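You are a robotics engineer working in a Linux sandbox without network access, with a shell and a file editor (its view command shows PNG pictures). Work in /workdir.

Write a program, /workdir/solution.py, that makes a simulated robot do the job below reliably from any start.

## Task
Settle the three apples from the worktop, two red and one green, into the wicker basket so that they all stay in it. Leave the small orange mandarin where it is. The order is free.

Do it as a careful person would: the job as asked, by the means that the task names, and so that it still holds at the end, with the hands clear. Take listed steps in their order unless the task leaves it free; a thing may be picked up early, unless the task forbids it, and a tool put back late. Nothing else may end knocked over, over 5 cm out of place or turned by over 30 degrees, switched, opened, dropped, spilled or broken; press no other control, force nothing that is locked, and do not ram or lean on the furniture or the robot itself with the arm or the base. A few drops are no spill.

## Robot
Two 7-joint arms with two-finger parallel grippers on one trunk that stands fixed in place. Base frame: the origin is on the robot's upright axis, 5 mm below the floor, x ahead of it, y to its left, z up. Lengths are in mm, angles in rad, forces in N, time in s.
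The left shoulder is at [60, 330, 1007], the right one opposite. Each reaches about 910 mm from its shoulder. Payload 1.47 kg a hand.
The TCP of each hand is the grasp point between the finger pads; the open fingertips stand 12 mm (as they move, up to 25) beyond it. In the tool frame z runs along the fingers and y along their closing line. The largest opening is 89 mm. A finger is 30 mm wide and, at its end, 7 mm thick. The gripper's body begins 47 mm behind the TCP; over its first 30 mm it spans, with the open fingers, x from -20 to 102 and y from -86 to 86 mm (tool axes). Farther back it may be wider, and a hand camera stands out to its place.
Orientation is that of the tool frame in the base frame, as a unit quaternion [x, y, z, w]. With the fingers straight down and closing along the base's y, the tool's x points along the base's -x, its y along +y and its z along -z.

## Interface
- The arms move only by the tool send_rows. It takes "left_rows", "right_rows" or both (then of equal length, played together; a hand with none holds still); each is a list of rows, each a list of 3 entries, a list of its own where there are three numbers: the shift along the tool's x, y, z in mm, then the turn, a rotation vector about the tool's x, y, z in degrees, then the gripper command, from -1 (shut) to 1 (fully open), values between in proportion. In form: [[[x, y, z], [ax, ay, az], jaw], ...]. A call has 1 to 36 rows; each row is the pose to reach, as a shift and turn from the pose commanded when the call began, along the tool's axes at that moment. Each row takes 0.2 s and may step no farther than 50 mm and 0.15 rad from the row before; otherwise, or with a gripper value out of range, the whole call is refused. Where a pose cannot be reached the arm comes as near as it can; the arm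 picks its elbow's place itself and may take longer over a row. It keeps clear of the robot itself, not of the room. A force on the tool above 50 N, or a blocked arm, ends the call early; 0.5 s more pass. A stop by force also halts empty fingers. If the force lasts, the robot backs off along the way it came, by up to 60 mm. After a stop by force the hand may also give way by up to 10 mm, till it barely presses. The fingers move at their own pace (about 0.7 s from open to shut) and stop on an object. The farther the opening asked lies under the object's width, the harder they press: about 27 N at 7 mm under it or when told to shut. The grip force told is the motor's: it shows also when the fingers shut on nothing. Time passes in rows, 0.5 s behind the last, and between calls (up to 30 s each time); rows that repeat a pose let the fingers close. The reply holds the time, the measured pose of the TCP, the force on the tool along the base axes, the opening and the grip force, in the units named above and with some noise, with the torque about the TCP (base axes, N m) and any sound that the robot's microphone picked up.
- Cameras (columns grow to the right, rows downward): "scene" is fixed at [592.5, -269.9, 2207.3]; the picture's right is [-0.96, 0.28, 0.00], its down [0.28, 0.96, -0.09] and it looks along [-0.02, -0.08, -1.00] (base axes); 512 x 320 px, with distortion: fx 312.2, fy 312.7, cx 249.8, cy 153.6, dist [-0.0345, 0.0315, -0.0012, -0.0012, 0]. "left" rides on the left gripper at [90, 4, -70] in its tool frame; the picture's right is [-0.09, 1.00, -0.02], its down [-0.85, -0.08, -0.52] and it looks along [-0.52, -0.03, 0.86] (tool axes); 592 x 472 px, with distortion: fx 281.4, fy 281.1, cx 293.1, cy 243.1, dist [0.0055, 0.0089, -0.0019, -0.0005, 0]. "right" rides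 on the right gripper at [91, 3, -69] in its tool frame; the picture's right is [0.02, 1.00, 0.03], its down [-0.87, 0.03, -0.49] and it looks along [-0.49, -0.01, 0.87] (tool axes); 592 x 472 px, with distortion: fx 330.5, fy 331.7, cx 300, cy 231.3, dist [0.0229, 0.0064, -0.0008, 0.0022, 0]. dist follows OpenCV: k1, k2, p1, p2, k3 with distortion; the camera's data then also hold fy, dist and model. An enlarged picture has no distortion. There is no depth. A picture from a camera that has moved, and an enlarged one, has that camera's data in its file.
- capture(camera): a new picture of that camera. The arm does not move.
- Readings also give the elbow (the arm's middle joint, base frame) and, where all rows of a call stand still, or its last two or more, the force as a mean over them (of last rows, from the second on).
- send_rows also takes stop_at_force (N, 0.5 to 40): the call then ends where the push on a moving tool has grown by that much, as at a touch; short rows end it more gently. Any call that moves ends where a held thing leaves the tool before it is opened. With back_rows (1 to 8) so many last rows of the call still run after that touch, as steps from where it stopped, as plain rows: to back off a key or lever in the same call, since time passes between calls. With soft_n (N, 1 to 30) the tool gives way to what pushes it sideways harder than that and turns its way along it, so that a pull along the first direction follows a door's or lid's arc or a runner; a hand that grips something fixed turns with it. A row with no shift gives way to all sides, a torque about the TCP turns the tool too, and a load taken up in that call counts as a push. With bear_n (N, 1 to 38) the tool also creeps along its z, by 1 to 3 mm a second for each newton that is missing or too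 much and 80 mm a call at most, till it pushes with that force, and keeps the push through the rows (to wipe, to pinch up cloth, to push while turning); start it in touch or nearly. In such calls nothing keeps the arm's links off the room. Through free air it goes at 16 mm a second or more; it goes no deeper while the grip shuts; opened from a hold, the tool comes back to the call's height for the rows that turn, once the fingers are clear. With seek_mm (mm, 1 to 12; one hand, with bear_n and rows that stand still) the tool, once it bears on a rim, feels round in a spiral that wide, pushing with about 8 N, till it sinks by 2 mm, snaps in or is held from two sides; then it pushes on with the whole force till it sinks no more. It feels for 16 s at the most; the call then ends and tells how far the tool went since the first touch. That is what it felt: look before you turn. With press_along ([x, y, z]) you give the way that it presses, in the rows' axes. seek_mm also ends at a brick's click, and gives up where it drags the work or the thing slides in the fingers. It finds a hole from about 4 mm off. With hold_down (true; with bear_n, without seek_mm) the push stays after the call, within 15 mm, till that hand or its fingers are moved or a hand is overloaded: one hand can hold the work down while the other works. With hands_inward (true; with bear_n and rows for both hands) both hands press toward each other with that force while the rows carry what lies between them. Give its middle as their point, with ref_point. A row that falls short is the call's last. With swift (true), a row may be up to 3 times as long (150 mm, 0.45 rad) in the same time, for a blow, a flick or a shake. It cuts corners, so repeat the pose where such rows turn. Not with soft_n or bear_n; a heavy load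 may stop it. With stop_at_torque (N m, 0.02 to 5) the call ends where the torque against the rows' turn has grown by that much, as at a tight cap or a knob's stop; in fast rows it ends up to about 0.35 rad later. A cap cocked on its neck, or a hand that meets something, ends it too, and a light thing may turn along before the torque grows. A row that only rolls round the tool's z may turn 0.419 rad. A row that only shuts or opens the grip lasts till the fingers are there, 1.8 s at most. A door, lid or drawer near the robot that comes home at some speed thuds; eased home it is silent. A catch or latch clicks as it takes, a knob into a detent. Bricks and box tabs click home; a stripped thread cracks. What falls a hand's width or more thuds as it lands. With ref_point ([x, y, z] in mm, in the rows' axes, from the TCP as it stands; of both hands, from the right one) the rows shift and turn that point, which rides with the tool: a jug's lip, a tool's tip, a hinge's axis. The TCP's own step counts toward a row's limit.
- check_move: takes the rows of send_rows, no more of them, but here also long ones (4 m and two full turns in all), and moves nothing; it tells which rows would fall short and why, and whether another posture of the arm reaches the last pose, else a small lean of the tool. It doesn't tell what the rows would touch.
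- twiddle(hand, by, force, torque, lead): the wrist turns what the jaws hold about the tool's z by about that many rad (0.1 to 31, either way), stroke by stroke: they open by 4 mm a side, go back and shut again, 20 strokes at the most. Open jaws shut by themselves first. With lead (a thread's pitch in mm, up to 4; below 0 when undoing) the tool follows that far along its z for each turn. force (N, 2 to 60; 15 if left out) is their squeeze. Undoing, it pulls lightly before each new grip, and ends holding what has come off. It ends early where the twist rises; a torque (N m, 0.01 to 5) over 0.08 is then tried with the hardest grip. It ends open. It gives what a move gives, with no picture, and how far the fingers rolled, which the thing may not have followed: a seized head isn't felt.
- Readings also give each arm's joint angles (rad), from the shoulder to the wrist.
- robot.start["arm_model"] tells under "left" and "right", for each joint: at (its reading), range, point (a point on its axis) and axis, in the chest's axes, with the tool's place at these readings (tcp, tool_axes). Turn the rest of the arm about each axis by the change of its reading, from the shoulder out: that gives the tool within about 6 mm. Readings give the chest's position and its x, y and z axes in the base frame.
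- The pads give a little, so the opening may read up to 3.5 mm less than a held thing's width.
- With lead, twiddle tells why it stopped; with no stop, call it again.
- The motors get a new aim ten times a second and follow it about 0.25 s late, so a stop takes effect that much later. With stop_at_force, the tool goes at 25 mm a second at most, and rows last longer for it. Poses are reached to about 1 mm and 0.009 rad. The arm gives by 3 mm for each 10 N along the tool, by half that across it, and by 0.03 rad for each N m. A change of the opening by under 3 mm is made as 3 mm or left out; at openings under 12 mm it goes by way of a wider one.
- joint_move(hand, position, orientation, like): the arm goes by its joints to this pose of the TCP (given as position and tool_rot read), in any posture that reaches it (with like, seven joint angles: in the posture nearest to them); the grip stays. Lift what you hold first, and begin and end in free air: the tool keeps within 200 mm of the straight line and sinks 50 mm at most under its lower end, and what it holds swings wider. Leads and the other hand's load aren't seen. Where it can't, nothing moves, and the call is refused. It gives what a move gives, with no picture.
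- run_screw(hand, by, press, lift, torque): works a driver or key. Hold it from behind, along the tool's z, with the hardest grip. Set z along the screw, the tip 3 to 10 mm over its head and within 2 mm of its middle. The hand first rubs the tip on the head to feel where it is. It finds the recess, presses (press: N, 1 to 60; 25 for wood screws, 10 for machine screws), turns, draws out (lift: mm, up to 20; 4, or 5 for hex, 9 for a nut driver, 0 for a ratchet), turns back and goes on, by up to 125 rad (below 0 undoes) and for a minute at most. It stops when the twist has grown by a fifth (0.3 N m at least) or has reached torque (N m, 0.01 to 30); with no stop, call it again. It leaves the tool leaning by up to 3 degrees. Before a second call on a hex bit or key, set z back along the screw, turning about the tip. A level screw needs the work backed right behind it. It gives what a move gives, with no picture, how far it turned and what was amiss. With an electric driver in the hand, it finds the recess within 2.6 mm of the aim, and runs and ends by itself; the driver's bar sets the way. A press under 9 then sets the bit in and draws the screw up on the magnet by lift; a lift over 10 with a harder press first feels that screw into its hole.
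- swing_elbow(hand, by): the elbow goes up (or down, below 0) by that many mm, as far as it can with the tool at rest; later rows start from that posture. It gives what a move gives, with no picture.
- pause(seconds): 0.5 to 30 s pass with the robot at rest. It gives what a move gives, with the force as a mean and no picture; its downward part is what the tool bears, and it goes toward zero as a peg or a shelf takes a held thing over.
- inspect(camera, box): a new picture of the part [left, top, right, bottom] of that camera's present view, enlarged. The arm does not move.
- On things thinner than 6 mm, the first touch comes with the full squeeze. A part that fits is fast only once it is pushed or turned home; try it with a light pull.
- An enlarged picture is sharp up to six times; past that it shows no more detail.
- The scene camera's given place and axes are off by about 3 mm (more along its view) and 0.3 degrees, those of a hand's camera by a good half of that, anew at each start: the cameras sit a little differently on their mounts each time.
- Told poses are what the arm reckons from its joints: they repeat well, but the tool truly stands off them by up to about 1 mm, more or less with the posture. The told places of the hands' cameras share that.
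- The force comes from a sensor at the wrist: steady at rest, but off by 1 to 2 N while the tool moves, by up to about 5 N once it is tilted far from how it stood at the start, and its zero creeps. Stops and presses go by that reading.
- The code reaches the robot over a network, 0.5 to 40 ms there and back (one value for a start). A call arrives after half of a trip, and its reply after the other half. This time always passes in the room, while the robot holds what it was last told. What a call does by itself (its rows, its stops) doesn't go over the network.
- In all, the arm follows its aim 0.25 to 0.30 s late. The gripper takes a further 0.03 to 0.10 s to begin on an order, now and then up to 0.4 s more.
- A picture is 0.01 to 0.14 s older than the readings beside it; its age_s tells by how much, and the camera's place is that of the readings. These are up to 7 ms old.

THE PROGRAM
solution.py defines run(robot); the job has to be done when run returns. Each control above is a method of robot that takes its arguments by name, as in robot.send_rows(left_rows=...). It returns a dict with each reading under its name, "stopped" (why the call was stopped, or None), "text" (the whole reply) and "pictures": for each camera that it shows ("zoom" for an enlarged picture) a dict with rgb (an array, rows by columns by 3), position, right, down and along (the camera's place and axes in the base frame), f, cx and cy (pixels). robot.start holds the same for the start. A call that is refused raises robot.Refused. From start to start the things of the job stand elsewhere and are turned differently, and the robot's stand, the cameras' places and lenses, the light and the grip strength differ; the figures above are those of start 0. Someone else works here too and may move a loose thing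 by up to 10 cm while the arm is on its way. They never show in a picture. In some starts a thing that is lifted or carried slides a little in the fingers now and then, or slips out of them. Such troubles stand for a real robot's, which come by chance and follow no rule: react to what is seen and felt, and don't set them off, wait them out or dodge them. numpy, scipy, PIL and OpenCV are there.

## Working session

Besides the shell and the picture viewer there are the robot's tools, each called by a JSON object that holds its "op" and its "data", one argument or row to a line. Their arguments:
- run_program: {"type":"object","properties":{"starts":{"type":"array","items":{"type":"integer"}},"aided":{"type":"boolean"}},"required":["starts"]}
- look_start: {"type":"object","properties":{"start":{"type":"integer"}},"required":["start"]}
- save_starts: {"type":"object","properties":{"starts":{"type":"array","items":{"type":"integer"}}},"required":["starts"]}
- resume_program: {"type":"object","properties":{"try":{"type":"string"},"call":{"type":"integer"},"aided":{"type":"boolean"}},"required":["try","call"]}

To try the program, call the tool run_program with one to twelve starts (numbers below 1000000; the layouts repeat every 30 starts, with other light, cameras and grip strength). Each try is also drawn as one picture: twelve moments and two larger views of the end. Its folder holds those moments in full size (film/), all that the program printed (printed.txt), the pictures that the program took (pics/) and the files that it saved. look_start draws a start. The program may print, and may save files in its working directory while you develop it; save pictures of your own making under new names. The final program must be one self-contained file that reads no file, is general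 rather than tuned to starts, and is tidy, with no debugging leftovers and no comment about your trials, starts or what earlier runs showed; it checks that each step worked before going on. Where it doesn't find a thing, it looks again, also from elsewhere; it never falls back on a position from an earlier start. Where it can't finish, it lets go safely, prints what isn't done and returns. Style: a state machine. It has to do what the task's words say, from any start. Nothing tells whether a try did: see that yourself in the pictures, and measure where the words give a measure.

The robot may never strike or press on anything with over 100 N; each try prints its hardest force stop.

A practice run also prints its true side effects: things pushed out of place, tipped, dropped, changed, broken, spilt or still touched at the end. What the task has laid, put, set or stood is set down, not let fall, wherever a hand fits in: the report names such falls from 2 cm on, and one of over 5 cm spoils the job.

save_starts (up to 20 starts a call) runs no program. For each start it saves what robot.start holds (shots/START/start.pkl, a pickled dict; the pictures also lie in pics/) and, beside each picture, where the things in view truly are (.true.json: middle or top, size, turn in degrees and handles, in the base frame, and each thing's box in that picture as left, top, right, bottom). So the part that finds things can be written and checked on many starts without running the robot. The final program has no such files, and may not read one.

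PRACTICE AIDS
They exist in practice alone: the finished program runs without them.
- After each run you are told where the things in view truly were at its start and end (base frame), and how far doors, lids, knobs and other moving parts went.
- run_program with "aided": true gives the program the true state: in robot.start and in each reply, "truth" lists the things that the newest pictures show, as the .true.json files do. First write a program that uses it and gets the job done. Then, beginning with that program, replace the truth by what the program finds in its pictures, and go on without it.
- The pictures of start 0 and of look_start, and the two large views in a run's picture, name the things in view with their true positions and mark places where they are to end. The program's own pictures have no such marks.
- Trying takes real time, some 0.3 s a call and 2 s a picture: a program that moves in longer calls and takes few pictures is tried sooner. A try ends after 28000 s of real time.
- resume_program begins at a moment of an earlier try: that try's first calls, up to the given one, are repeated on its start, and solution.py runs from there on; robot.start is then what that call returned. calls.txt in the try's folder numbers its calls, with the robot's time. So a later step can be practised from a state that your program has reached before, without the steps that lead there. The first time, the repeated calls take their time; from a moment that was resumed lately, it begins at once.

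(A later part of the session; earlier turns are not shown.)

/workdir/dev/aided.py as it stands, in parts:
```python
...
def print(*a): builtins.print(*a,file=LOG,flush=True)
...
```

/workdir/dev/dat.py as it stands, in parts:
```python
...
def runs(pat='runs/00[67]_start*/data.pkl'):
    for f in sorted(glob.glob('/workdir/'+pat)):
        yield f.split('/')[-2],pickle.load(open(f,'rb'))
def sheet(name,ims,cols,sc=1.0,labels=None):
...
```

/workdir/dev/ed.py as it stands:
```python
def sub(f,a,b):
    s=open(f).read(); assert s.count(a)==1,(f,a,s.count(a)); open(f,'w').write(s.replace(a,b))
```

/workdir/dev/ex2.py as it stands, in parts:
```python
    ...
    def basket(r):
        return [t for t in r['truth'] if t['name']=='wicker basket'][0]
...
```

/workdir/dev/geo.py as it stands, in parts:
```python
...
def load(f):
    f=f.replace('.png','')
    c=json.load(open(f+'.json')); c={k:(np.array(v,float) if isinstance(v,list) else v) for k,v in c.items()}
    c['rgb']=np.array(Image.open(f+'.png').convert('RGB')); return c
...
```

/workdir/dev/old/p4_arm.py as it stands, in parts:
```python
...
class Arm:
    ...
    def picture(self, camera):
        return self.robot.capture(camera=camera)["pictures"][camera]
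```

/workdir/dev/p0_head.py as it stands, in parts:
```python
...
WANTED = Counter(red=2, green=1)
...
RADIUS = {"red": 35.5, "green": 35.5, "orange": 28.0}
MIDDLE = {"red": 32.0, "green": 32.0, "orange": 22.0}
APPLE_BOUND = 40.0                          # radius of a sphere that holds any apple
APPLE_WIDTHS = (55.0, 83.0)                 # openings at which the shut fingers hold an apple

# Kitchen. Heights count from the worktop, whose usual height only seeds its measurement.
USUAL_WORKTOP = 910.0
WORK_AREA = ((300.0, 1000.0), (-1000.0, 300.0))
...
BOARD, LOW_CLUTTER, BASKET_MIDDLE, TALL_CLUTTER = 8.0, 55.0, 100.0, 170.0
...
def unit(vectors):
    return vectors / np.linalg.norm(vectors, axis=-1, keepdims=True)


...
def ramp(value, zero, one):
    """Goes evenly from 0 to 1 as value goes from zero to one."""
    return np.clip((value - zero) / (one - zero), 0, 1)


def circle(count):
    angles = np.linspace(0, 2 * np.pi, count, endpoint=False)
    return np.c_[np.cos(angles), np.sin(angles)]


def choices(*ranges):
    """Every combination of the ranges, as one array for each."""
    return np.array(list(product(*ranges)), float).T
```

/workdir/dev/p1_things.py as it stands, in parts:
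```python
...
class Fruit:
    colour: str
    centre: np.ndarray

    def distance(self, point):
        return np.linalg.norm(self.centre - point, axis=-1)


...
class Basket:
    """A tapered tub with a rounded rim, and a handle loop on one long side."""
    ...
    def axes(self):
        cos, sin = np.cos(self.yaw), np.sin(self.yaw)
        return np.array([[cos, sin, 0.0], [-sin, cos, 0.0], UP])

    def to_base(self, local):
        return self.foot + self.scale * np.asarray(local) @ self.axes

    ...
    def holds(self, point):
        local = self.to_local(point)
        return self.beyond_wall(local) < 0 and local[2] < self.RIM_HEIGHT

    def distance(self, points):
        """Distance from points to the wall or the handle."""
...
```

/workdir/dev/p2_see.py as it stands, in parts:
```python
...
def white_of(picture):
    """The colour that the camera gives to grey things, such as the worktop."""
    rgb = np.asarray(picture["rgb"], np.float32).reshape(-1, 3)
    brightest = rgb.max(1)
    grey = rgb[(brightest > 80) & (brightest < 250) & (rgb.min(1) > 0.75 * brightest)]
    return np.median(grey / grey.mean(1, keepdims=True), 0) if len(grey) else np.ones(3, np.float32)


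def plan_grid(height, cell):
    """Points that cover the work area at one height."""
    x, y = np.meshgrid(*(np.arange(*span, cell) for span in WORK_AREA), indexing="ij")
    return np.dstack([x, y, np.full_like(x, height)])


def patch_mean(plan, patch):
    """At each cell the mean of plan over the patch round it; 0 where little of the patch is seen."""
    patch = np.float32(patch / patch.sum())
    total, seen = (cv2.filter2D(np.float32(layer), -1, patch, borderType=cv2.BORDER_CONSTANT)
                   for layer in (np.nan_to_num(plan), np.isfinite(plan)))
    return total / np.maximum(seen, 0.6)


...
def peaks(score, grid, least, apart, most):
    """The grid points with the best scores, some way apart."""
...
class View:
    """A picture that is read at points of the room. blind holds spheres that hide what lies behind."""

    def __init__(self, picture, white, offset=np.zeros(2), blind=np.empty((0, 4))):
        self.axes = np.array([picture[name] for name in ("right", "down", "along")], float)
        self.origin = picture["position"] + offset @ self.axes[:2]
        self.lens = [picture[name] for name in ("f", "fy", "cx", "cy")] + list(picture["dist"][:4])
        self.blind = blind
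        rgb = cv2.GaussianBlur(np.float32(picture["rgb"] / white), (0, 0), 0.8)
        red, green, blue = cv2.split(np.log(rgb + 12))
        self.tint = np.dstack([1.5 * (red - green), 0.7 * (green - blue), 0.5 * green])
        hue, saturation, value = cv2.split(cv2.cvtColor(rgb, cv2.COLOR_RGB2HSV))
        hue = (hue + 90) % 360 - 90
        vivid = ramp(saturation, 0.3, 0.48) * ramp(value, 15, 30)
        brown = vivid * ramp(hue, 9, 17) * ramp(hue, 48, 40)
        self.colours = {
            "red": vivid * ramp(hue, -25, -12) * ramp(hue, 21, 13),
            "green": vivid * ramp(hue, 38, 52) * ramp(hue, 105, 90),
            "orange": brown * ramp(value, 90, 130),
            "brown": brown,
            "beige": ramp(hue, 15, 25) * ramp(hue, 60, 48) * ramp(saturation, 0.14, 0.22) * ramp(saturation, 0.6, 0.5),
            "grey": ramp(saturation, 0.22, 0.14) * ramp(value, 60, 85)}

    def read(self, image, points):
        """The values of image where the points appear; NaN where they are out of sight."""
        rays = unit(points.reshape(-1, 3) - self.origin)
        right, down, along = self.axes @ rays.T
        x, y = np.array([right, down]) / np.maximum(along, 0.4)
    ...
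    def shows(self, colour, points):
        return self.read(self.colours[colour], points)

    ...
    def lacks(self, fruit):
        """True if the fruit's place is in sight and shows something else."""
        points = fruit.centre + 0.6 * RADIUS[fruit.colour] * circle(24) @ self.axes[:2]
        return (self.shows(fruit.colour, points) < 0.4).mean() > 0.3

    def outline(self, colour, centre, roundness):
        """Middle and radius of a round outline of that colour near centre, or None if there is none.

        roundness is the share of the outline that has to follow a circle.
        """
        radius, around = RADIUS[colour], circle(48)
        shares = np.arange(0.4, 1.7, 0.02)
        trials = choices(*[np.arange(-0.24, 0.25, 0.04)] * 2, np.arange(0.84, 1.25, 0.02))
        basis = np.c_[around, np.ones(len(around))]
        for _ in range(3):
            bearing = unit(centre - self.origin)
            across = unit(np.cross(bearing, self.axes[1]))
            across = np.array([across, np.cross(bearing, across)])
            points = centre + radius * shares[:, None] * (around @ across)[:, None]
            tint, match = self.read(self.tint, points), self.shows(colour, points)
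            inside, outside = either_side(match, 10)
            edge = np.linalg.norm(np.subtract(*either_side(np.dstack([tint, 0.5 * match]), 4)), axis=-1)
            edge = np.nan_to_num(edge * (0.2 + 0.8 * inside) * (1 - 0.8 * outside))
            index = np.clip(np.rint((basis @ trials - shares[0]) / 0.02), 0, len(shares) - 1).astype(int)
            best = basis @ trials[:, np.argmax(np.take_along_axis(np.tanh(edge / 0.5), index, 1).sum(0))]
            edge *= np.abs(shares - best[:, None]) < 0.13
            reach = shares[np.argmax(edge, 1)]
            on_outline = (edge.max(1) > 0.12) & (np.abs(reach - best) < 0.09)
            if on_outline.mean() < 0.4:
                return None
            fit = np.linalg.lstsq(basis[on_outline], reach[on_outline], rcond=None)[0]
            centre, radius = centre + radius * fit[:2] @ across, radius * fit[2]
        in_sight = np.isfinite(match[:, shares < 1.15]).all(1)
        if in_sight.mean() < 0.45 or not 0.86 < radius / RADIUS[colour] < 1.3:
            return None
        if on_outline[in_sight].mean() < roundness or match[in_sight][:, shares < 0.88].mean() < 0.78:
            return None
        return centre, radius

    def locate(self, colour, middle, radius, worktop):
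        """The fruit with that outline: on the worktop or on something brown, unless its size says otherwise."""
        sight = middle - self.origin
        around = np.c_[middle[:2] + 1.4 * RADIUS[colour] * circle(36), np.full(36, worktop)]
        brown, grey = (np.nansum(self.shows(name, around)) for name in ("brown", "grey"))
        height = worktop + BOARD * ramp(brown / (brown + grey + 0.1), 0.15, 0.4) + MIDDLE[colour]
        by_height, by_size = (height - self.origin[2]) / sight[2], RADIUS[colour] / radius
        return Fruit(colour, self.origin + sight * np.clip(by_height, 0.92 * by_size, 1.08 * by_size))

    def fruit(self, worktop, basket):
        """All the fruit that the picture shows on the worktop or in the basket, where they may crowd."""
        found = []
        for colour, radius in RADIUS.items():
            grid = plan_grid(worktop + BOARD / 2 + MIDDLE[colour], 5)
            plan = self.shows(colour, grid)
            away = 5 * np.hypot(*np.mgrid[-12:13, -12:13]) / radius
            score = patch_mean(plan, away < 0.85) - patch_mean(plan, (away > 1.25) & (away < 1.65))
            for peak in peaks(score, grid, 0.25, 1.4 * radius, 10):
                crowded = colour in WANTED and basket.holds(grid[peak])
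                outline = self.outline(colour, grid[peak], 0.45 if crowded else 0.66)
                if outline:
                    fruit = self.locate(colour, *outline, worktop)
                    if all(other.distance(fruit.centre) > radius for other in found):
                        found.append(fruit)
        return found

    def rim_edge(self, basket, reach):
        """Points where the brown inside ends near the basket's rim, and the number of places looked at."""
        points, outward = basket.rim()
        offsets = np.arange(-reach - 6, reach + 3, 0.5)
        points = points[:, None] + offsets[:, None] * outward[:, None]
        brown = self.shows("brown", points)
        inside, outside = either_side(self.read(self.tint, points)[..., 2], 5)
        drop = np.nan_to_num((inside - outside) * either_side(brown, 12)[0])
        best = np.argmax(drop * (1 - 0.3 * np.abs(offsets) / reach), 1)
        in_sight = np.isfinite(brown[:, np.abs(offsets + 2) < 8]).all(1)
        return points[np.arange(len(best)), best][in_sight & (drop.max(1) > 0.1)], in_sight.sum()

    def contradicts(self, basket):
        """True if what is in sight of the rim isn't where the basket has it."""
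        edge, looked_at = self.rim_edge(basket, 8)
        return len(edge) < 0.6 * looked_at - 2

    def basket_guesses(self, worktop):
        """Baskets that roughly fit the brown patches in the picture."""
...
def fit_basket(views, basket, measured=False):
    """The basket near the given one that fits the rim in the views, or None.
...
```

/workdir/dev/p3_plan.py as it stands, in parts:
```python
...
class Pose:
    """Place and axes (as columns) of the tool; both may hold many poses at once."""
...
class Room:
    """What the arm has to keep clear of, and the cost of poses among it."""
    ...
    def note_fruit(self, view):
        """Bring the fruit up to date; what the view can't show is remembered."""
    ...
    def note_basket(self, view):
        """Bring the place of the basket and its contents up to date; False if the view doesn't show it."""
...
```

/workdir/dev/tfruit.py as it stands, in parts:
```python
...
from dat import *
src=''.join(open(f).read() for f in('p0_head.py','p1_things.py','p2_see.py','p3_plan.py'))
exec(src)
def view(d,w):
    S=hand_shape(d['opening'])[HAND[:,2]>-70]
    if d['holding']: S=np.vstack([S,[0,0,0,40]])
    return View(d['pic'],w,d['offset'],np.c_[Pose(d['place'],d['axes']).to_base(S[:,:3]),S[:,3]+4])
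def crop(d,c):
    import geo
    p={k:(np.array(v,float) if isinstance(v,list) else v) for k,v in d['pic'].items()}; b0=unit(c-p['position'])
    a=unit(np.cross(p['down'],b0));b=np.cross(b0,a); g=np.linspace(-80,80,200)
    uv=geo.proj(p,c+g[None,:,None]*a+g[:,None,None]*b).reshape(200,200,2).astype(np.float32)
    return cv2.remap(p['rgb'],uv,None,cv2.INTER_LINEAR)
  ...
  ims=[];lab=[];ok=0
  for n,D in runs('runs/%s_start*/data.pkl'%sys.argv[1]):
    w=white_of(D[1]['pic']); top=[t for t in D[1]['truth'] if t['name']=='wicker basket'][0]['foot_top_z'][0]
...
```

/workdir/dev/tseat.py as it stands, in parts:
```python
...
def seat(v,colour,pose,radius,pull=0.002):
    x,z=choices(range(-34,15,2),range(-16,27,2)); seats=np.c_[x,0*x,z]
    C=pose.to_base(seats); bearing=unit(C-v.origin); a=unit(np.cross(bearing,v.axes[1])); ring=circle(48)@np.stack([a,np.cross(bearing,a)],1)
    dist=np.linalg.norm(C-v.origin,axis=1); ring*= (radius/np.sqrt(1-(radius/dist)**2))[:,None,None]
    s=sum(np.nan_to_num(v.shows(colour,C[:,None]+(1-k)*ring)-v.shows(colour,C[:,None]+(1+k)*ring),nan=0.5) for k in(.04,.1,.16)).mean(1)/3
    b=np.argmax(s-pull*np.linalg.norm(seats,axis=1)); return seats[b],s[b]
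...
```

```bash
cd /workdir/dev && cat > tslide.py <<'EOF'
from tfruit import *
R=[]
for n,D in runs('runs/%s_start*/data.pkl'%sys.argv[1]):
    if not D[1].get('truth') or 'holding' not in D[1]: continue
    off=lambda d:min([(np.array(t['centre'])-d['place'])@d['axes'] for t in d['truth'] if t['name']=='apple'],key=np.linalg.norm).round().astype(int).tolist()
    for i,d in enumerate(D[:-2]):
        if d['tag']=='grip' and D[i+1]['tag']=='carry' and D[i+2]['holding']:
            t=min([t for t in d['truth'] if t['name']=='apple'],key=lambda t:np.linalg.norm(t['centre']-d['place']))
            R.append((round(np.degrees(np.arccos(-d['axes'][2,2]))),n,(-d['axes'][2]).round(1).tolist(),off(d),off(D[i+1]),off(D[i+2]),D[i+1]['opening'],t['size']))
for r in sorted(R):
    if r[0]>30 or np.linalg.norm(np.subtract(r[3],r[5]))>4: print(*r)
print(len(R))
EOF
python3 tslide.py '0[12][0356]'; sed -i 's/range(-34,15,2),range(-16,27,2)/range(-34,11,2),range(0,27,2)/; s#/2+1.5#/2+2.5#' tseat.py; python3 tseat.py
```

```text
0 020_start60 [-0.0, -0.0, 1.0] [1, 1, 0] [5, 0, 19] [5, 1, 20] 69.7 [72.0, 72.0, 63.0]
8 016_start35 [-0.1, 0.0, 1.0] [1, -1, 2] [-6, 0, 1] [-6, 0, 1] 65.6 [69.0, 69.0, 60.0]
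8 016_start36 [-0.1, 0.0, 1.0] [-1, -1, 10] [-4, 0, 10] [-6, 0, 10] 70.4 [74.0, 74.0, 64.0]
24 020_start65 [-0.4, 0.0, 0.9] [-1, 1, 3] [-9, 0, 5] [-8, 0, 5] 64.3 [70.0, 69.0, 61.0]
32 016_start36 [-0.5, 0.0, 0.8] [-5, 0, 2] [-4, 1, 5] [-4, 0, 5] 69.7 [74.0, 74.0, 64.0]
32 020_start63 [-0.5, 0.0, 0.8] [0, -1, 0] [0, 0, 1] [0, 0, 1] 69.2 [71.0, 71.0, 63.0]
32 020_start63 [-0.5, 0.0, 0.9] [0, -2, 2] [-1, -1, 3] [-1, -1, 3] 69.5 [71.0, 71.0, 62.0]
32 023_start24 [-0.5, 0.0, 0.8] [-1, 2, 2] [-1, 2, 2] [-1, 1, 2] 69.5 [73.0, 73.0, 64.0]
40 016_start15 [-0.6, 0.0, 0.8] [-3, 2, 3] [-3, 1, 3] [-3, 0, 4] 71.8 [75.0, 75.0, 66.0]
40 016_start36 [-0.6, -0.0, 0.8] [-4, 1, 4] [-3, 0, 5] [-3, -1, 6] 70.7 [74.0, 74.0, 65.0]
40 023_start20 [-0.6, -0.0, 0.8] [1, 1, -1] [0, 2, -1] [0, 2, -1] 69.6 [73.0, 73.0, 65.0]
40 023_start24 [-0.6, -0.0, 0.8] [-3, 2, -1] [-2, 1, 0] [-3, 0, 0] 71.5 [73.0, 73.0, 64.0]
48 016_start10 [-0.7, -0.0, 0.7] [1, 1, -3] [1, 1, -2] [0, 1, -2] 66.9 [70.0, 70.0, 62.0]
48 016_start32 [-0.7, -0.0, 0.7] [-1, 0, 1] [-2, -2, 1] [-3, 0, 1] 69.6 [71.0, 71.0, 62.0]
56 015_start8 [-0.8, 0.0, 0.6] [-1, 3, 0] [-1, 1, 1] [-1, 1, 1] 71.6 [75.0, 75.0, 65.0]
56 020_start61 [-0.8, 0.0, 0.6] [0, 1, 1] [-4, 0, 2] [-5, -1, 2] 71.9 [74.0, 75.0, 65.0]
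56 020_start64 [-0.8, -0.0, 0.6] [-3, -1, 2] [-2, -1, 2] [-2, -1, 2] 66.9 [70.0, 70.0, 61.0]
56 020_start64 [-0.8, -0.0, 0.6] [-2, 0, 1] [-2, 1, 3] [-2, 1, 3] 66.9 [70.0, 70.0, 62.0]
56 023_start29 [-0.8, 0.0, 0.6] [-1, 0, 2] [-2, 0, 2] [-2, -1, 3] 70.7 [75.0, 75.0, 66.0]
64 020_start62 [-0.9, 0.0, 0.4] [0, 0, -3] [-1, -1, -2] [-1, 0, -3] 68.4 [71.0, 71.0, 62.0]
64 020_start62 [-0.9, 0.0, 0.4] [3, -1, -3] [-1, 0, -1] [-4, 1, 4] 66.0 [71.0, 71.0, 62.0]
64 023_start29 [-0.9, -0.0, 0.4] [-3, 1, 3] [-8, 0, 4] [-8, 0, 4] 70.7 [75.0, 75.0, 65.0]
67
016_start12 9 red [-4. -0. 10.] [-4. -0. 10.] 0.74 73.3
016_start12 10 red [-4.  0.  9.] [2. 0. 0.] 0.58 73.3
016_start14 10 red [-2. -1.  7.] [2. 0. 0.] 0.7 71.6
016_start15 9 red [-2.  0. 10.] [-2. -0. 10.] 0.74 73.3
016_start15 10 red [-2. -0. 10.] [0. 0. 8.] 0.65 73.3
016_start32 16 green [-1. -2.  1.] [-10.  -0.  10.] 0.75 71.6
016_start32 17 green [ 0. -1.  1.] [-10.  -0.  10.] 0.65 71.6
016_start36 10 red [-4.  0. 10.] [0. 0. 6.] 0.74 70.4
016_start36 11 red [-6. -0. 10.] [2. 0. 2.] 0.71 70.4
020_start60 9 red [ 5.  0. 19.] [ 6.  0. 18.] 0.74 69.7
020_start60 10 red [ 5.  1. 20.] [ 6.  0. 18.] 0.62 69.7
020_start60 11 red [ 5.  0. 20.] [ 6.  0. 18.] 0.72 69.7
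020_start60 12 red [ 5.  0. 20.] [ 6.  0. 18.] 0.53 69.7
020_start62 17 green [-4.  1.  4.] [-8. -0. 12.] 0.73 66.0
020_start62 22 red [-1. -1. -2.] [-8. -0.  6.] 0.67 68.4
020_start64 17 green [-2.  1.  3.] [-6. -0. 10.] 0.79 66.9
020_start64 19 green [-2.  1.  2.] [-6. -0. 10.] 0.83 66.9
020_start64 20 green [-2.  0.  3.] [-8. -0. 12.] 0.72 66.9
020_start65 27 green [-9. -0.  5.] [-8. -0.  6.] 0.72 64.3
020_start65 29 green [-9.  0.  5.] [-8. -0.  6.] 0.7 64.3
52 [-1.79 -0.16  0.99  0.72] [2.73 0.87 3.55 0.11] [-10.19  -2.11  -5.58   0.11] [4.24 1.82 9.43 0.87]
100 [ 0.34  0.05 -0.58  0.71] [2.39 0.78 3.01 0.07] [-7.49 -1.92 -9.47  0.47] [7.64 2.47 8.43 0.88]
dict_keys(['position', 'right', 'down', 'along', 'f', 'cx', 'cy', 'fy', 'dist', 'model', 'age_s', 'rgb'])
88 (array([-12.,  -0.,   2.]), np.float32(0.6316908))
90 (array([-16.,  -0.,   6.]), np.float32(0.55083543))
95 (array([-20.,  -0.,   4.]), np.float32(0.6420907))
98 (array([-28.,  -0.,   8.]), np.float32(0.57504654))
103 (array([-28.,  -0.,   4.]), np.float32(0.5773421))
105 (array([-34.,  -0.,   8.]), np.float32(0.5041207))
117 (array([-34.,  -0.,   6.]), np.float32(0.5639942))
151 (array([-34.,  -0.,   6.]), np.float32(0.5456564))
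204 (array([-32.,  -0.,   0.]), np.float32(0.45519224))
```

```bash
cd /workdir/dev && cat > thue2.py <<'EOF'
from tfruit import *
import json,glob
S={}
for dd in sorted(glob.glob('/workdir/shots/*'),key=lambda s:int(s.split('/')[-1])):
    st=pickle.load(open(dd+'/start.pkl','rb')); n=int(dd.split('/')[-1])
    for cam in('right','left'):
        pic=st['pictures'][cam]; w=white_of(pic)
        d=dict(pic=pic,offset=np.zeros(2),opening=88.8,holding=False,place=np.array(st[cam+'_position']),axes=Rotation.from_quat(st[cam+'_tool_rot']).as_matrix())
        v=view(d,w); raw=cv2.GaussianBlur(np.float32(pic['rgb']),(0,0),.8); T=json.load(open(dd+'/pics/000_%s.true.json'%cam))['things']
        zs=[t['centre'][2] for t in T if t['name']=='apple']
        def hs(P):
            x=v.read(raw,P); x=x[np.isfinite(x).all(1)]
            if len(x)<.95*len(P): return None
            h=cv2.cvtColor(np.float32(x/w)[None],cv2.COLOR_RGB2HSV)[0]; h[:,0]=(h[:,0]+90)%360-90
            return h if (h[:,1]>.3).mean()>.9 else None
        for t in T:
            if t['name'] not in('apple','mandarin'): continue
            c=np.array(t['centre']); h=hs(c+np.vstack([circle(24)*r for r in np.linspace(.1,.38,8)])*t['size'][0]@v.axes[:2])
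            if h is None: continue
            k='mand' if t['name']=='mandarin' else 'red' if np.median(h[:,0])<35 else 'green'
            S.setdefault(k,[]).append((np.median(h[:,0]),n)); S.setdefault(k+'size',[]).append((t['size'][0],n))
            if k=='red': S.setdefault('red85',[]).append((np.percentile(h[:,0],85),n))
            h=hs(c+circle(24)*52@v.axes[:2])
            if h is not None and k!='mand':
                S.setdefault('board',[]).append((np.median(h[:,0]),n))
                if k=='red': S.setdefault('gap',[]).append((np.median(h[:,0])-S['red'][-1][0],n))
for k,s in S.items():
    s=sorted(s); f=lambda x:'%.0f(%d)'%x; print(k,len(s),*map(f,s[:4]),'|',np.percentile([x[0] for x in s],[5,50,95]).round(1),'|',*map(f,s[-6:]))
EOF
python3 thue2.py
```

```text
red 395 -6(0) -6(1014) -6(1076) -6(1112) | [-3.3  3.8 11.1] | 13(6) 14(1105) 14(1030) 14(1100) 14(1004) 16(1043)
redsize 395 69(5) 69(5) 69(5) 69(5) | [69. 73. 75.] | 75(1109) 75(1109) 75(1109) 75(1118) 75(1118) 75(1118)
red85 395 -3(1011) -2(1076) -2(0) -2(1086) | [ 2.3  9.  15. ] | 17(1003) 18(1100) 18(1105) 18(1043) 18(1004) 18(1091)
mand 193 23(1094) 23(1007) 23(1091) 23(3) | [24.3 28.6 33.1] | 35(1098) 35(18) 35(1114) 36(1064) 37(13) 40(1099)
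mandsize 193 58(2) 58(2) 58(3) 58(3) | [58. 59. 62.] | 62(1093) 62(1093) 62(1104) 62(1104) 62(1106) 62(1106)
green 180 62(1116) 62(1016) 62(1035) 62(1046) | [63.1 67.9 71.5] | 72(1110) 72(18) 72(1101) 72(1027) 72(1020) 72(1092)
greensize 180 70(4) 70(4) 70(5) 70(10) | [70. 73. 75.] | 75(1099) 75(1105) 75(1109) 75(1109) 75(1111) 75(1118)
board 93 17(1103) 17(1055) 18(1064) 18(1051) | [18.6 22.9 28. ] | 28(19) 28(1016) 28(1050) 28(7) 29(1068) 29(1099)
gap 51 10(1074) 10(1013) 11(1070) 12(1091) | [11.4 17.9 26.1] | 24(1016) 24(1061) 26(1094) 26(1076) 27(4) 28(4)
```

```bash
cd /workdir/dev && mkdir -p v022 && cp p?_*.py v022/ && python3 - <<'EOF'
from ed import sub
sub('p0_head.py','''APPLE_BOUND = 40.0 ''','''APPLE_BOUND = 40.0 ''')
sub('p0_head.py','''
# Kitchen. Heights''','''
# Ranges of hue (degrees) in which a fruit may appear, the usual one first. Glare turns red and orange towards yellow.
SHADES = {"red": ((-18, 17), (-18, 11), (-18, 23), (-18, 30)),
          "green": ((45, 97), (56, 97)),
          "orange": ((13, 44), (20, 80))}

# Kitchen. Heights''')
sub('p1_things.py','''    colour: str
    centre: np.ndarray
''','''    colour: str
    shade: tuple
    centre: np.ndarray
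''')
sub('p2_see.py','''    """The colour that the camera gives to grey things, such as the worktop."""
    rgb = np.asarray(picture["rgb"], np.float32).reshape(-1, 3)
    brightest = rgb.max(1)
    grey = rgb[(brightest > 80) & (brightest < 250) & (rgb.min(1) > 0.75 * brightest)]
    return np.median(grey / grey.mean(1, keepdims=True), 0) if len(grey) else np.ones(3, np.float32)
''','''    """The cast that the camera gives to grey things, such as the worktop; scaled down if the picture is dim."""
    rgb = np.asarray(picture["rgb"], np.float32).reshape(-1, 3)
    brightest = rgb.max(1)
    level = np.clip(np.percentile(rgb.min(1), 85) / 170, 0.25, 1)
    grey = rgb[(brightest > 80 * level) & (brightest < 250) & (rgb.min(1) > 0.75 * brightest)]
    return level * (np.median(grey / grey.mean(1, keepdims=True), 0) if len(grey) else np.ones(3))
''')
sub('p2_see.py','''    def __init__(self, picture, white, offset=np.zeros(2), blind=np.empty((0, 4))):''','''    def __init__(self, picture, white, offset=np.zeros(2)):''')
sub('p2_see.py','''        self.blind = blind
''','''        self.blind = np.empty((0, 4))
''')
sub('p2_see.py','''        brown = vivid * ramp(hue, 9, 17) * ramp(hue, 48, 40)
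        self.colours = {
            "red": vivid * ramp(hue, -25, -12) * ramp(hue, 21, 13),
            "green": vivid * ramp(hue, 38, 52) * ramp(hue, 105, 90),
            "orange": brown * ramp(value, 90, 130),
            "brown": brown,
''','''        self.colours = {
            "brown": vivid * ramp(hue, 9, 17) * ramp(hue, 48, 40),
''')
sub('p2_see.py','''            "grey": ramp(saturation, 0.22, 0.14) * ramp(value, 60, 85)}
''','''            "grey": ramp(saturation, 0.22, 0.14) * ramp(value, 60, 85)}
        for colour, shades in SHADES.items():
            lit = vivid if colour in WANTED else vivid * ramp(value, 90, 130)
            for low, high in shades:
                self.colours[low, high] = lit * ramp(hue, low - 5, low + 5) * ramp(hue, high + 4, high - 4)
''')
sub('p2_see.py','''        return (self.shows(fruit.colour, points) < 0.4).mean() > 0.3

    def outline(self, colour, centre, roundness):
        """Middle and radius of a round outline of that colour near centre, or None if there is none.
''','''        return (self.shows(fruit.shade, points) < 0.3).mean() > 0.4

    def across(self, points):
        """For each point, two directions square to the line of sight."""
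        bearing = unit(points - self.origin)
        sideways = unit(np.cross(bearing, self.axes[1]))
        return np.stack([sideways, np.cross(bearing, sideways)], -2)

    def seat(self, apple, hand, radius):
        """Where the middle of the held apple is in the tool frame, for it may slide between the fingers."""
        seats = choices(range(-34, 11, 2), [0], range(-2, 27, 2)).T
        centres = hand.to_base(seats)
        rings = radius * circle(48) @ self.across(centres)
        steps = [np.subtract(*(self.shows(apple.shade, centres[:, None] + share * rings) for share in (1 - by, 1 + by)))
                 for by in (0.04, 0.1, 0.16)]
        return seats[np.argmax(np.nan_to_num(steps, nan=0.5).mean((0, 2)) - 0.004 * np.linalg.norm(seats, axis=1))]

    def outline(self, colour, shade, centre, roundness):
        """Middle and radius of a round outline of that shade near centre, or None if there is none.
''')
sub('p2_see.py','''            bearing = unit(centre - self.origin)
            across = unit(np.cross(bearing, self.axes[1]))
            across = np.array([across, np.cross(bearing, across)])
''','''            across = self.across(centre)
''')
sub('p2_see.py','''self.read(self.tint, points), self.shows(colour, points)''','''self.read(self.tint, points), self.shows(shade, points)''')
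sub('p2_see.py','''        if on_outline[in_sight].mean() < roundness or match[in_sight][:, shares < 0.88].mean() < 0.78:
            return None
        return centre, radius

    def locate(self, colour, middle, radius, worktop):
        """The fruit with that outline: on the worktop or on something brown, unless its size says otherwise."""''','''        skin = points[in_sight][:, shares < 0.88]
        if self.shows(shade, skin).mean() < 0.78 or self.shows(SHADES[colour][0], skin).mean() < 0.15:
            return None
        return (centre, radius) if on_outline[in_sight].mean() >= roundness else None

    def locate(self, colour, middle, radius, worktop):
        """Where a fruit with that outline is: on the worktop or on something brown, unless its size says otherwise."""''')
sub('p2_see.py','''        return Fruit(colour, self.origin + sight * np.clip(by_height, 0.92 * by_size, 1.08 * by_size))''','''        return self.origin + sight * np.clip(by_height, 0.92 * by_size, 1.08 * by_size)''')
s=open('p2_see.py').read()
a=s.index('    def fruit(self, worktop'); b=s.index('    def rim_edge')
s=s[:a]+'''    def blobs(self, colour, shade, worktop):
        """Places at a fruit's height where a patch of that shade and about that size stands out."""
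        grid = plan_grid(worktop + BOARD / 2 + MIDDLE[colour], 5)
        plan = self.shows(shade, grid)
        away = 5 * np.hypot(*np.mgrid[-12:13, -12:13]) / RADIUS[colour]
        score = patch_mean(plan, away < 0.85) - patch_mean(plan, (away > 1.25) & (away < 1.65))
        return [grid[peak] for peak in peaks(score, grid, 0.25, 1.4 * RADIUS[colour], 10)]

    def fruit(self, worktop, basket):
        """All the fruit that the picture shows on the worktop or in the basket, where they may crowd."""
        found = []

        def is_new(place):
            return all(other.distance(place) > RADIUS[other.colour] for other in found)

        for colour, shades in SHADES.items():
            for shade in shades:
                for place in filter(is_new, self.blobs(colour, shade, worktop)):
                    crowded = colour in WANTED and basket.holds(place)
                    outline = self.outline(colour, shade, place, 0.45 if crowded else 0.66)
                    if outline and is_new(outline[0]):
                        found.append(Fruit(colour, shade, self.locate(colour, *outline, worktop)))
        return found

'''+s[b:]
open('p2_see.py','w').write(s)
sub('tfruit.py','''    return View(d['pic'],w,d['offset'],np.c_[Pose(d['place'],d['axes']).to_base(S[:,:3]),S[:,3]+4])''','''    v=View(d['pic'],w,d['offset']); v.blind=np.c_[Pose(d['place'],d['axes']).to_base(S[:,:3]),S[:,3]+4]
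    return v''')
sub('tfruit.py','''src=''.join(open(f).read()''','''import os
src=''.join(open(os.environ.get('VER','')+f).read()''')
EOF
cat > tstress.py <<'EOF'
"""perception under synthetic exposure and hue changes"""
import os
os.environ['OMP_NUM_THREADS']=os.environ['OPENBLAS_NUM_THREADS']='1'
from tfruit import *
from multiprocessing import Pool
cv2.setNumThreads(1)
def alter(rgb,gain,dh,w):
    x=np.float32(rgb)
    if dh:
        h=cv2.cvtColor(np.float32(x/w),cv2.COLOR_RGB2HSV); h[...,0]=(h[...,0]+dh)%360; x=cv2.cvtColor(h,cv2.COLOR_HSV2RGB)*w
    return np.uint8(np.clip(x*gain+(np.random.default_rng(0).normal(0,2,x.shape) if gain<1 else 0),0,255))
def job(a):
    f,level,dh=a; n=f.split('/')[-2]; D=pickle.load(open(f,'rb')); C=Counter(); L=[]
    w0=white_of(D[1]['pic']); gain=level/np.percentile(D[6]['pic']['rgb'].min(2),75) if level else 1
    for d in D: d['pic']['rgb']=alter(d['pic']['rgb'],gain,dh,w0)
    w=white_of(D[1]['pic']); tb=lambda d:[t for t in d['truth'] if t['name']=='wicker basket'][0]; top=tb(D[1])['foot_top_z'][0]
    M=[t for d in D for t in d['truth'] if t['name']=='mandarin'][:1]; last=[]
    def note(k,i,*x): C[k]+=1; L.append((k,n,i,*x))
    ms=[d for d in D if d['tag']=='measure_basket'][:3]; fb=[d for d in D if d['tag']=='find_basket'][-1]
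    v=view(fb,w); rough=next((b for b in (fit_basket([v],g)[0] for g in v.basket_guesses(910)) if b),None)
    b=rough and fit_basket([view(d,w) for d in ms],rough)[0]; B0=Basket(**D[6]['basket'])
    if not b or np.linalg.norm(b.foot-B0.foot)>6 or abs(b.scale-B0.scale)>.02: note('basket',1,bool(rough),b and ((b.foot-B0.foot).round(),round(b.scale-B0.scale,3)))
    for i,d in enumerate(D):
        if d['tag'] not in('find_apple','approach','carry','check_basket','grip','set_down') or d['pic']['rgb'].shape[0]<400: continue
        v=view(d,w); B=Basket(**d['basket'])
        if d['tag']=='set_down':
            if v.contradicts(B): note('contra',i)
            continue
        if d['tag']=='grip':
            for f in last:
                if f.distance(d['place'])<20 and v.lacks(f): note('lacks',i,f.colour)
            continue
        r=Room(top,B)
        if d['tag'] in('carry','check_basket') and not r.note_basket(v): note('nobasket',i)
        r.note_fruit(v); last=F=r.fruit
        T=[t for t in d['truth'] if t['name']=='apple' and t['centre'][2]<top+100]+M
        for f in F:
            if not [t for t in T if f.distance(t['centre'])<22 and (t['name']=='mandarin')==(f.colour=='orange')]:
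                if f.colour!='orange' or M: note('F'+f.colour,i,f.centre.round(),min((round(f.distance(t['centre'])),t['name']) for t in T),getattr(f,'shade',0))
        for t in T:
            c=np.array(t['centre']); vis=np.isfinite(v.shows('grey',c+np.c_[circle(24)*t['size'][0]*.6,np.zeros(24)])).mean()
            if B.holds(c)!=(d['tag'] in('carry','check_basket')) or vis<=0.7: continue
            if any(f.distance(c)<22 and (t['name']=='mandarin')==(f.colour=='orange') for f in F): C['ok']+=1
            else: note('M'+t['name'][:4]+('B' if B.holds(c) else ''),i,c)
    return C,L
if __name__=='__main__':
    fs=sorted(f for p in sys.argv[1].split(',') for f in glob.glob('/workdir/runs/%s*/data.pkl'%p))
    with Pool(os.cpu_count()) as P:
        for level,dh in eval(sys.argv[2]):
            R=P.map(job,[(f,level,dh) for f in fs]); print((level,dh),dict(sum((r[0] for r in R),Counter())),flush=True)
            for l in [l for r in R for l in r[1] if len(sys.argv)>3 and l[0] in sys.argv[3].split(',')][:14]: print('     ',*l)
EOF
nproc; time VER=v022/ python3 tstress.py 015,016 '[(0,0),(90,0),(260,0),(320,0),(0,-5),(0,6)]'; time python3 tstress.py 015,016 '[(0,0),(90,0),(260,0),(320,0),(0,-5),(0,6)]' Fred,Fgreen,basket;  python3 tstress.py 023 '[(0,0)]' Fred,Fgreen,Mappl,Mmand
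```

```text
2
(0, 0) {'ok': 336}
(90, 0) {'ok': 283, 'Mmand': 51, 'lacks': 2, 'basket': 1, 'Fred': 1, 'MapplB': 2}
(260, 0) {'ok': 319, 'Mmand': 17}
(320, 0) {'ok': 286, 'Mmand': 47, 'Mappl': 3, 'nobasket': 2, 'contra': 1, 'basket': 1}
(0, -5) {'Mappl': 8, 'ok': 316, 'Mmand': 3, 'MapplB': 9, 'Fred': 1, 'nobasket': 1, 'Fgreen': 1}
(0, 6) {'ok': 259, 'Mappl': 33, 'MapplB': 44}
(0, 0) {'ok': 336, 'Fred': 2}
      Fred 015_start8 13 [ 618. -591.  946.] (141, 'apple') (-18, 30)
      Fred 016_start33 18 [308. -67. 955.] (124, 'mandarin') (-18, 30)
(90, 0) {'ok': 335, 'Fred': 1, 'Mmand': 1}
      Fred 015_start8 13 [ 617. -592.  946.] (141, 'apple') (-18, 30)
(260, 0) {'ok': 334, 'Mmand': 2, 'Fred': 1}
      Fred 016_start33 18 [308. -68. 955.] (125, 'mandarin') (-18, 30)
(320, 0) {'ok': 324, 'Mmand': 12, 'nobasket': 2, 'contra': 1, 'basket': 1, 'Fred': 1}
      basket 016_start33 1 True None
      Fred 016_start33 18 [308. -68. 955.] (125, 'mandarin') (-18, 30)
(0, -5) {'ok': 330, 'Mmand': 3, 'Fred': 2, 'Fgreen': 2, 'MapplB': 3, 'nobasket': 1}
      Fred 016_start12 11 [ 681. -246.  976.] (24, 'apple') (-18, 17)
      Fgreen 016_start17 23 [ 591. -806.  929.] (23, 'apple') (45, 97)
      Fgreen 016_start32 18 [ 654. -764.  921.] (31, 'apple') (45, 97)
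      Fred 016_start33 18 [308. -67. 955.] (124, 'mandarin') (-18, 23)
(0, 6) {'ok': 336}
(0, 0) {'ok': 77, 'Mmand': 6, 'Mappl': 1}
      Mmand 023_start20 5 [427.   9. 924.]
      Mmand 023_start20 11 [427.   9. 924.]
      Mappl 023_start20 12 [ 467. -218.  933.]
      Mmand 023_start20 21 [427.   9. 924.]
      Mmand 023_start20 27 [427.   9. 924.]
      Mmand 023_start24 14 [472. 103. 932.]
      Mmand 023_start24 15 [472. 103. 932.]
real	2m6.852s
user	3m40.440s
sys	0m1.571s

real	4m18.032s
user	7m28.478s
sys	0m3.079s
```

```bash
cd /workdir/dev && cat > tcase.py <<'EOF'
from tstress import *
ims=[];lab=[]
for n,i,c,colour,level,dh in eval(sys.argv[1]):
    D=pickle.load(open(glob.glob('/workdir/runs/%s/data.pkl'%n)[0],'rb')); c=np.array(c,float)
    w0=white_of(D[1]['pic']); gain=level/np.percentile(D[6]['pic']['rgb'].min(2),75) if level else 1
    for k in{1,i}: D[k]['pic']['rgb']=alter(D[k]['pic']['rgb'],gain,dh,w0)
    d=D[i]; v=view(d,white_of(D[1]['pic'])); ims.append(crop(d,c)); lab.append('%s %d'%(n[9:],i))
    P=c+np.vstack([circle(24)*r for r in np.linspace(.4,.88,8)])*RADIUS[colour]@v.across(c)
    print(n,i,colour,'clip',np.nanmean(v.read(np.float32(d['pic']['rgb'].max(2)>247),P)).round(2),[(np.nanmean(v.shows(s,P)).round(2).item(),[o and round(o[1],1).item() for o in(v.outline(colour,s,c,r) for r in(.45,.66,.8))]) for s in SHADES[colour]])
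sheet('a',ims,6,1,lab)
EOF
python3 tcase.py "[('015_start8',13,[618,-591,946],'red',0,0),('016_start33',18,[308,-67,955],'red',0,0),('016_start12',11,[682,-230,959],'red',0,-5),('016_start32',18,[654,-764,921],'green',0,-5),('023_start20',5,[427,9,924],'orange',0,0),('023_start20',11,[427,9,924],'orange',0,0),('023_start24',14,[472,103,932],'orange',0,0),('023_start20',12,[467,-218,933],'red',0,0),('023_start20',5,[467,-218,933],'red',0,0),('023_start20',7,[689,-178,941],'red',0,0),('023_start20',6,[689,-178,941],'red',0,0),('023_start20',5,[427,9,924],'green',0,0)]" | sed -E 's/(\.[0-9]{2})[0-9]+/\1/g'
```

```text
015_start8 13 red clip 0.17 [(0.37, [None, None, None]), (0.36, [None, None, None]), (0.56, [None, None, None]), (0.86, [None, None, None])]
016_start33 18 red clip 0.0 [(0.15, [None, None, None]), (0.00, [None, None, None]), (0.58, [None, None, None]), (0.86, [35.1, 35.1, None])]
016_start12 11 red clip 0.0 [(0.99, [39.8, 39.8, None]), (0.87, [38.3, 38.3, 38.3]), (0.99, [39.1, None, None]), (0.99, [38.2, None, None])]
016_start32 18 green clip 0.0 [(0.94, [32.7, 32.7, None]), (0.64, [None, None, None])]
023_start20 5 orange clip 0.97 [(0.14, [None, None, None]), (0.81, [None, None, None])]
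023_start20 11 orange clip 0.96 [(0.12, [None, None, None]), (0.88, [None, None, None])]
023_start24 14 orange clip 0.97 [(0.68, [None, None, None]), (0.68, [None, None, None])]
023_start20 12 red clip 0.82 [(0.54, [None, None, None]), (0.23, [None, None, None]), (0.69, [None, None, None]), (0.80, [35.0, 35.0, 35.0])]
023_start20 5 red clip 0.71 [(0.62, [None, None, None]), (0.31, [None, None, None]), (0.81, [34.8, 34.8, 34.8]), (0.89, [34.7, 34.7, 34.7])]
023_start20 7 red clip 0.68 [(0.52, [None, None, None]), (0.15, [None, None, None]), (0.79, [36.9, 36.9, 36.9]), (0.89, [36.7, None, None])]
023_start20 6 red clip 0.73 [(0.60, [None, None, None]), (0.20, [None, None, None]), (0.86, [36.9, 36.9, 36.9]), (0.97, [40.4, 40.4, 40.4])]
023_start20 5 green clip 0.94 [(0.47, [None, None, None]), (0.36, [None, None, None])]
```

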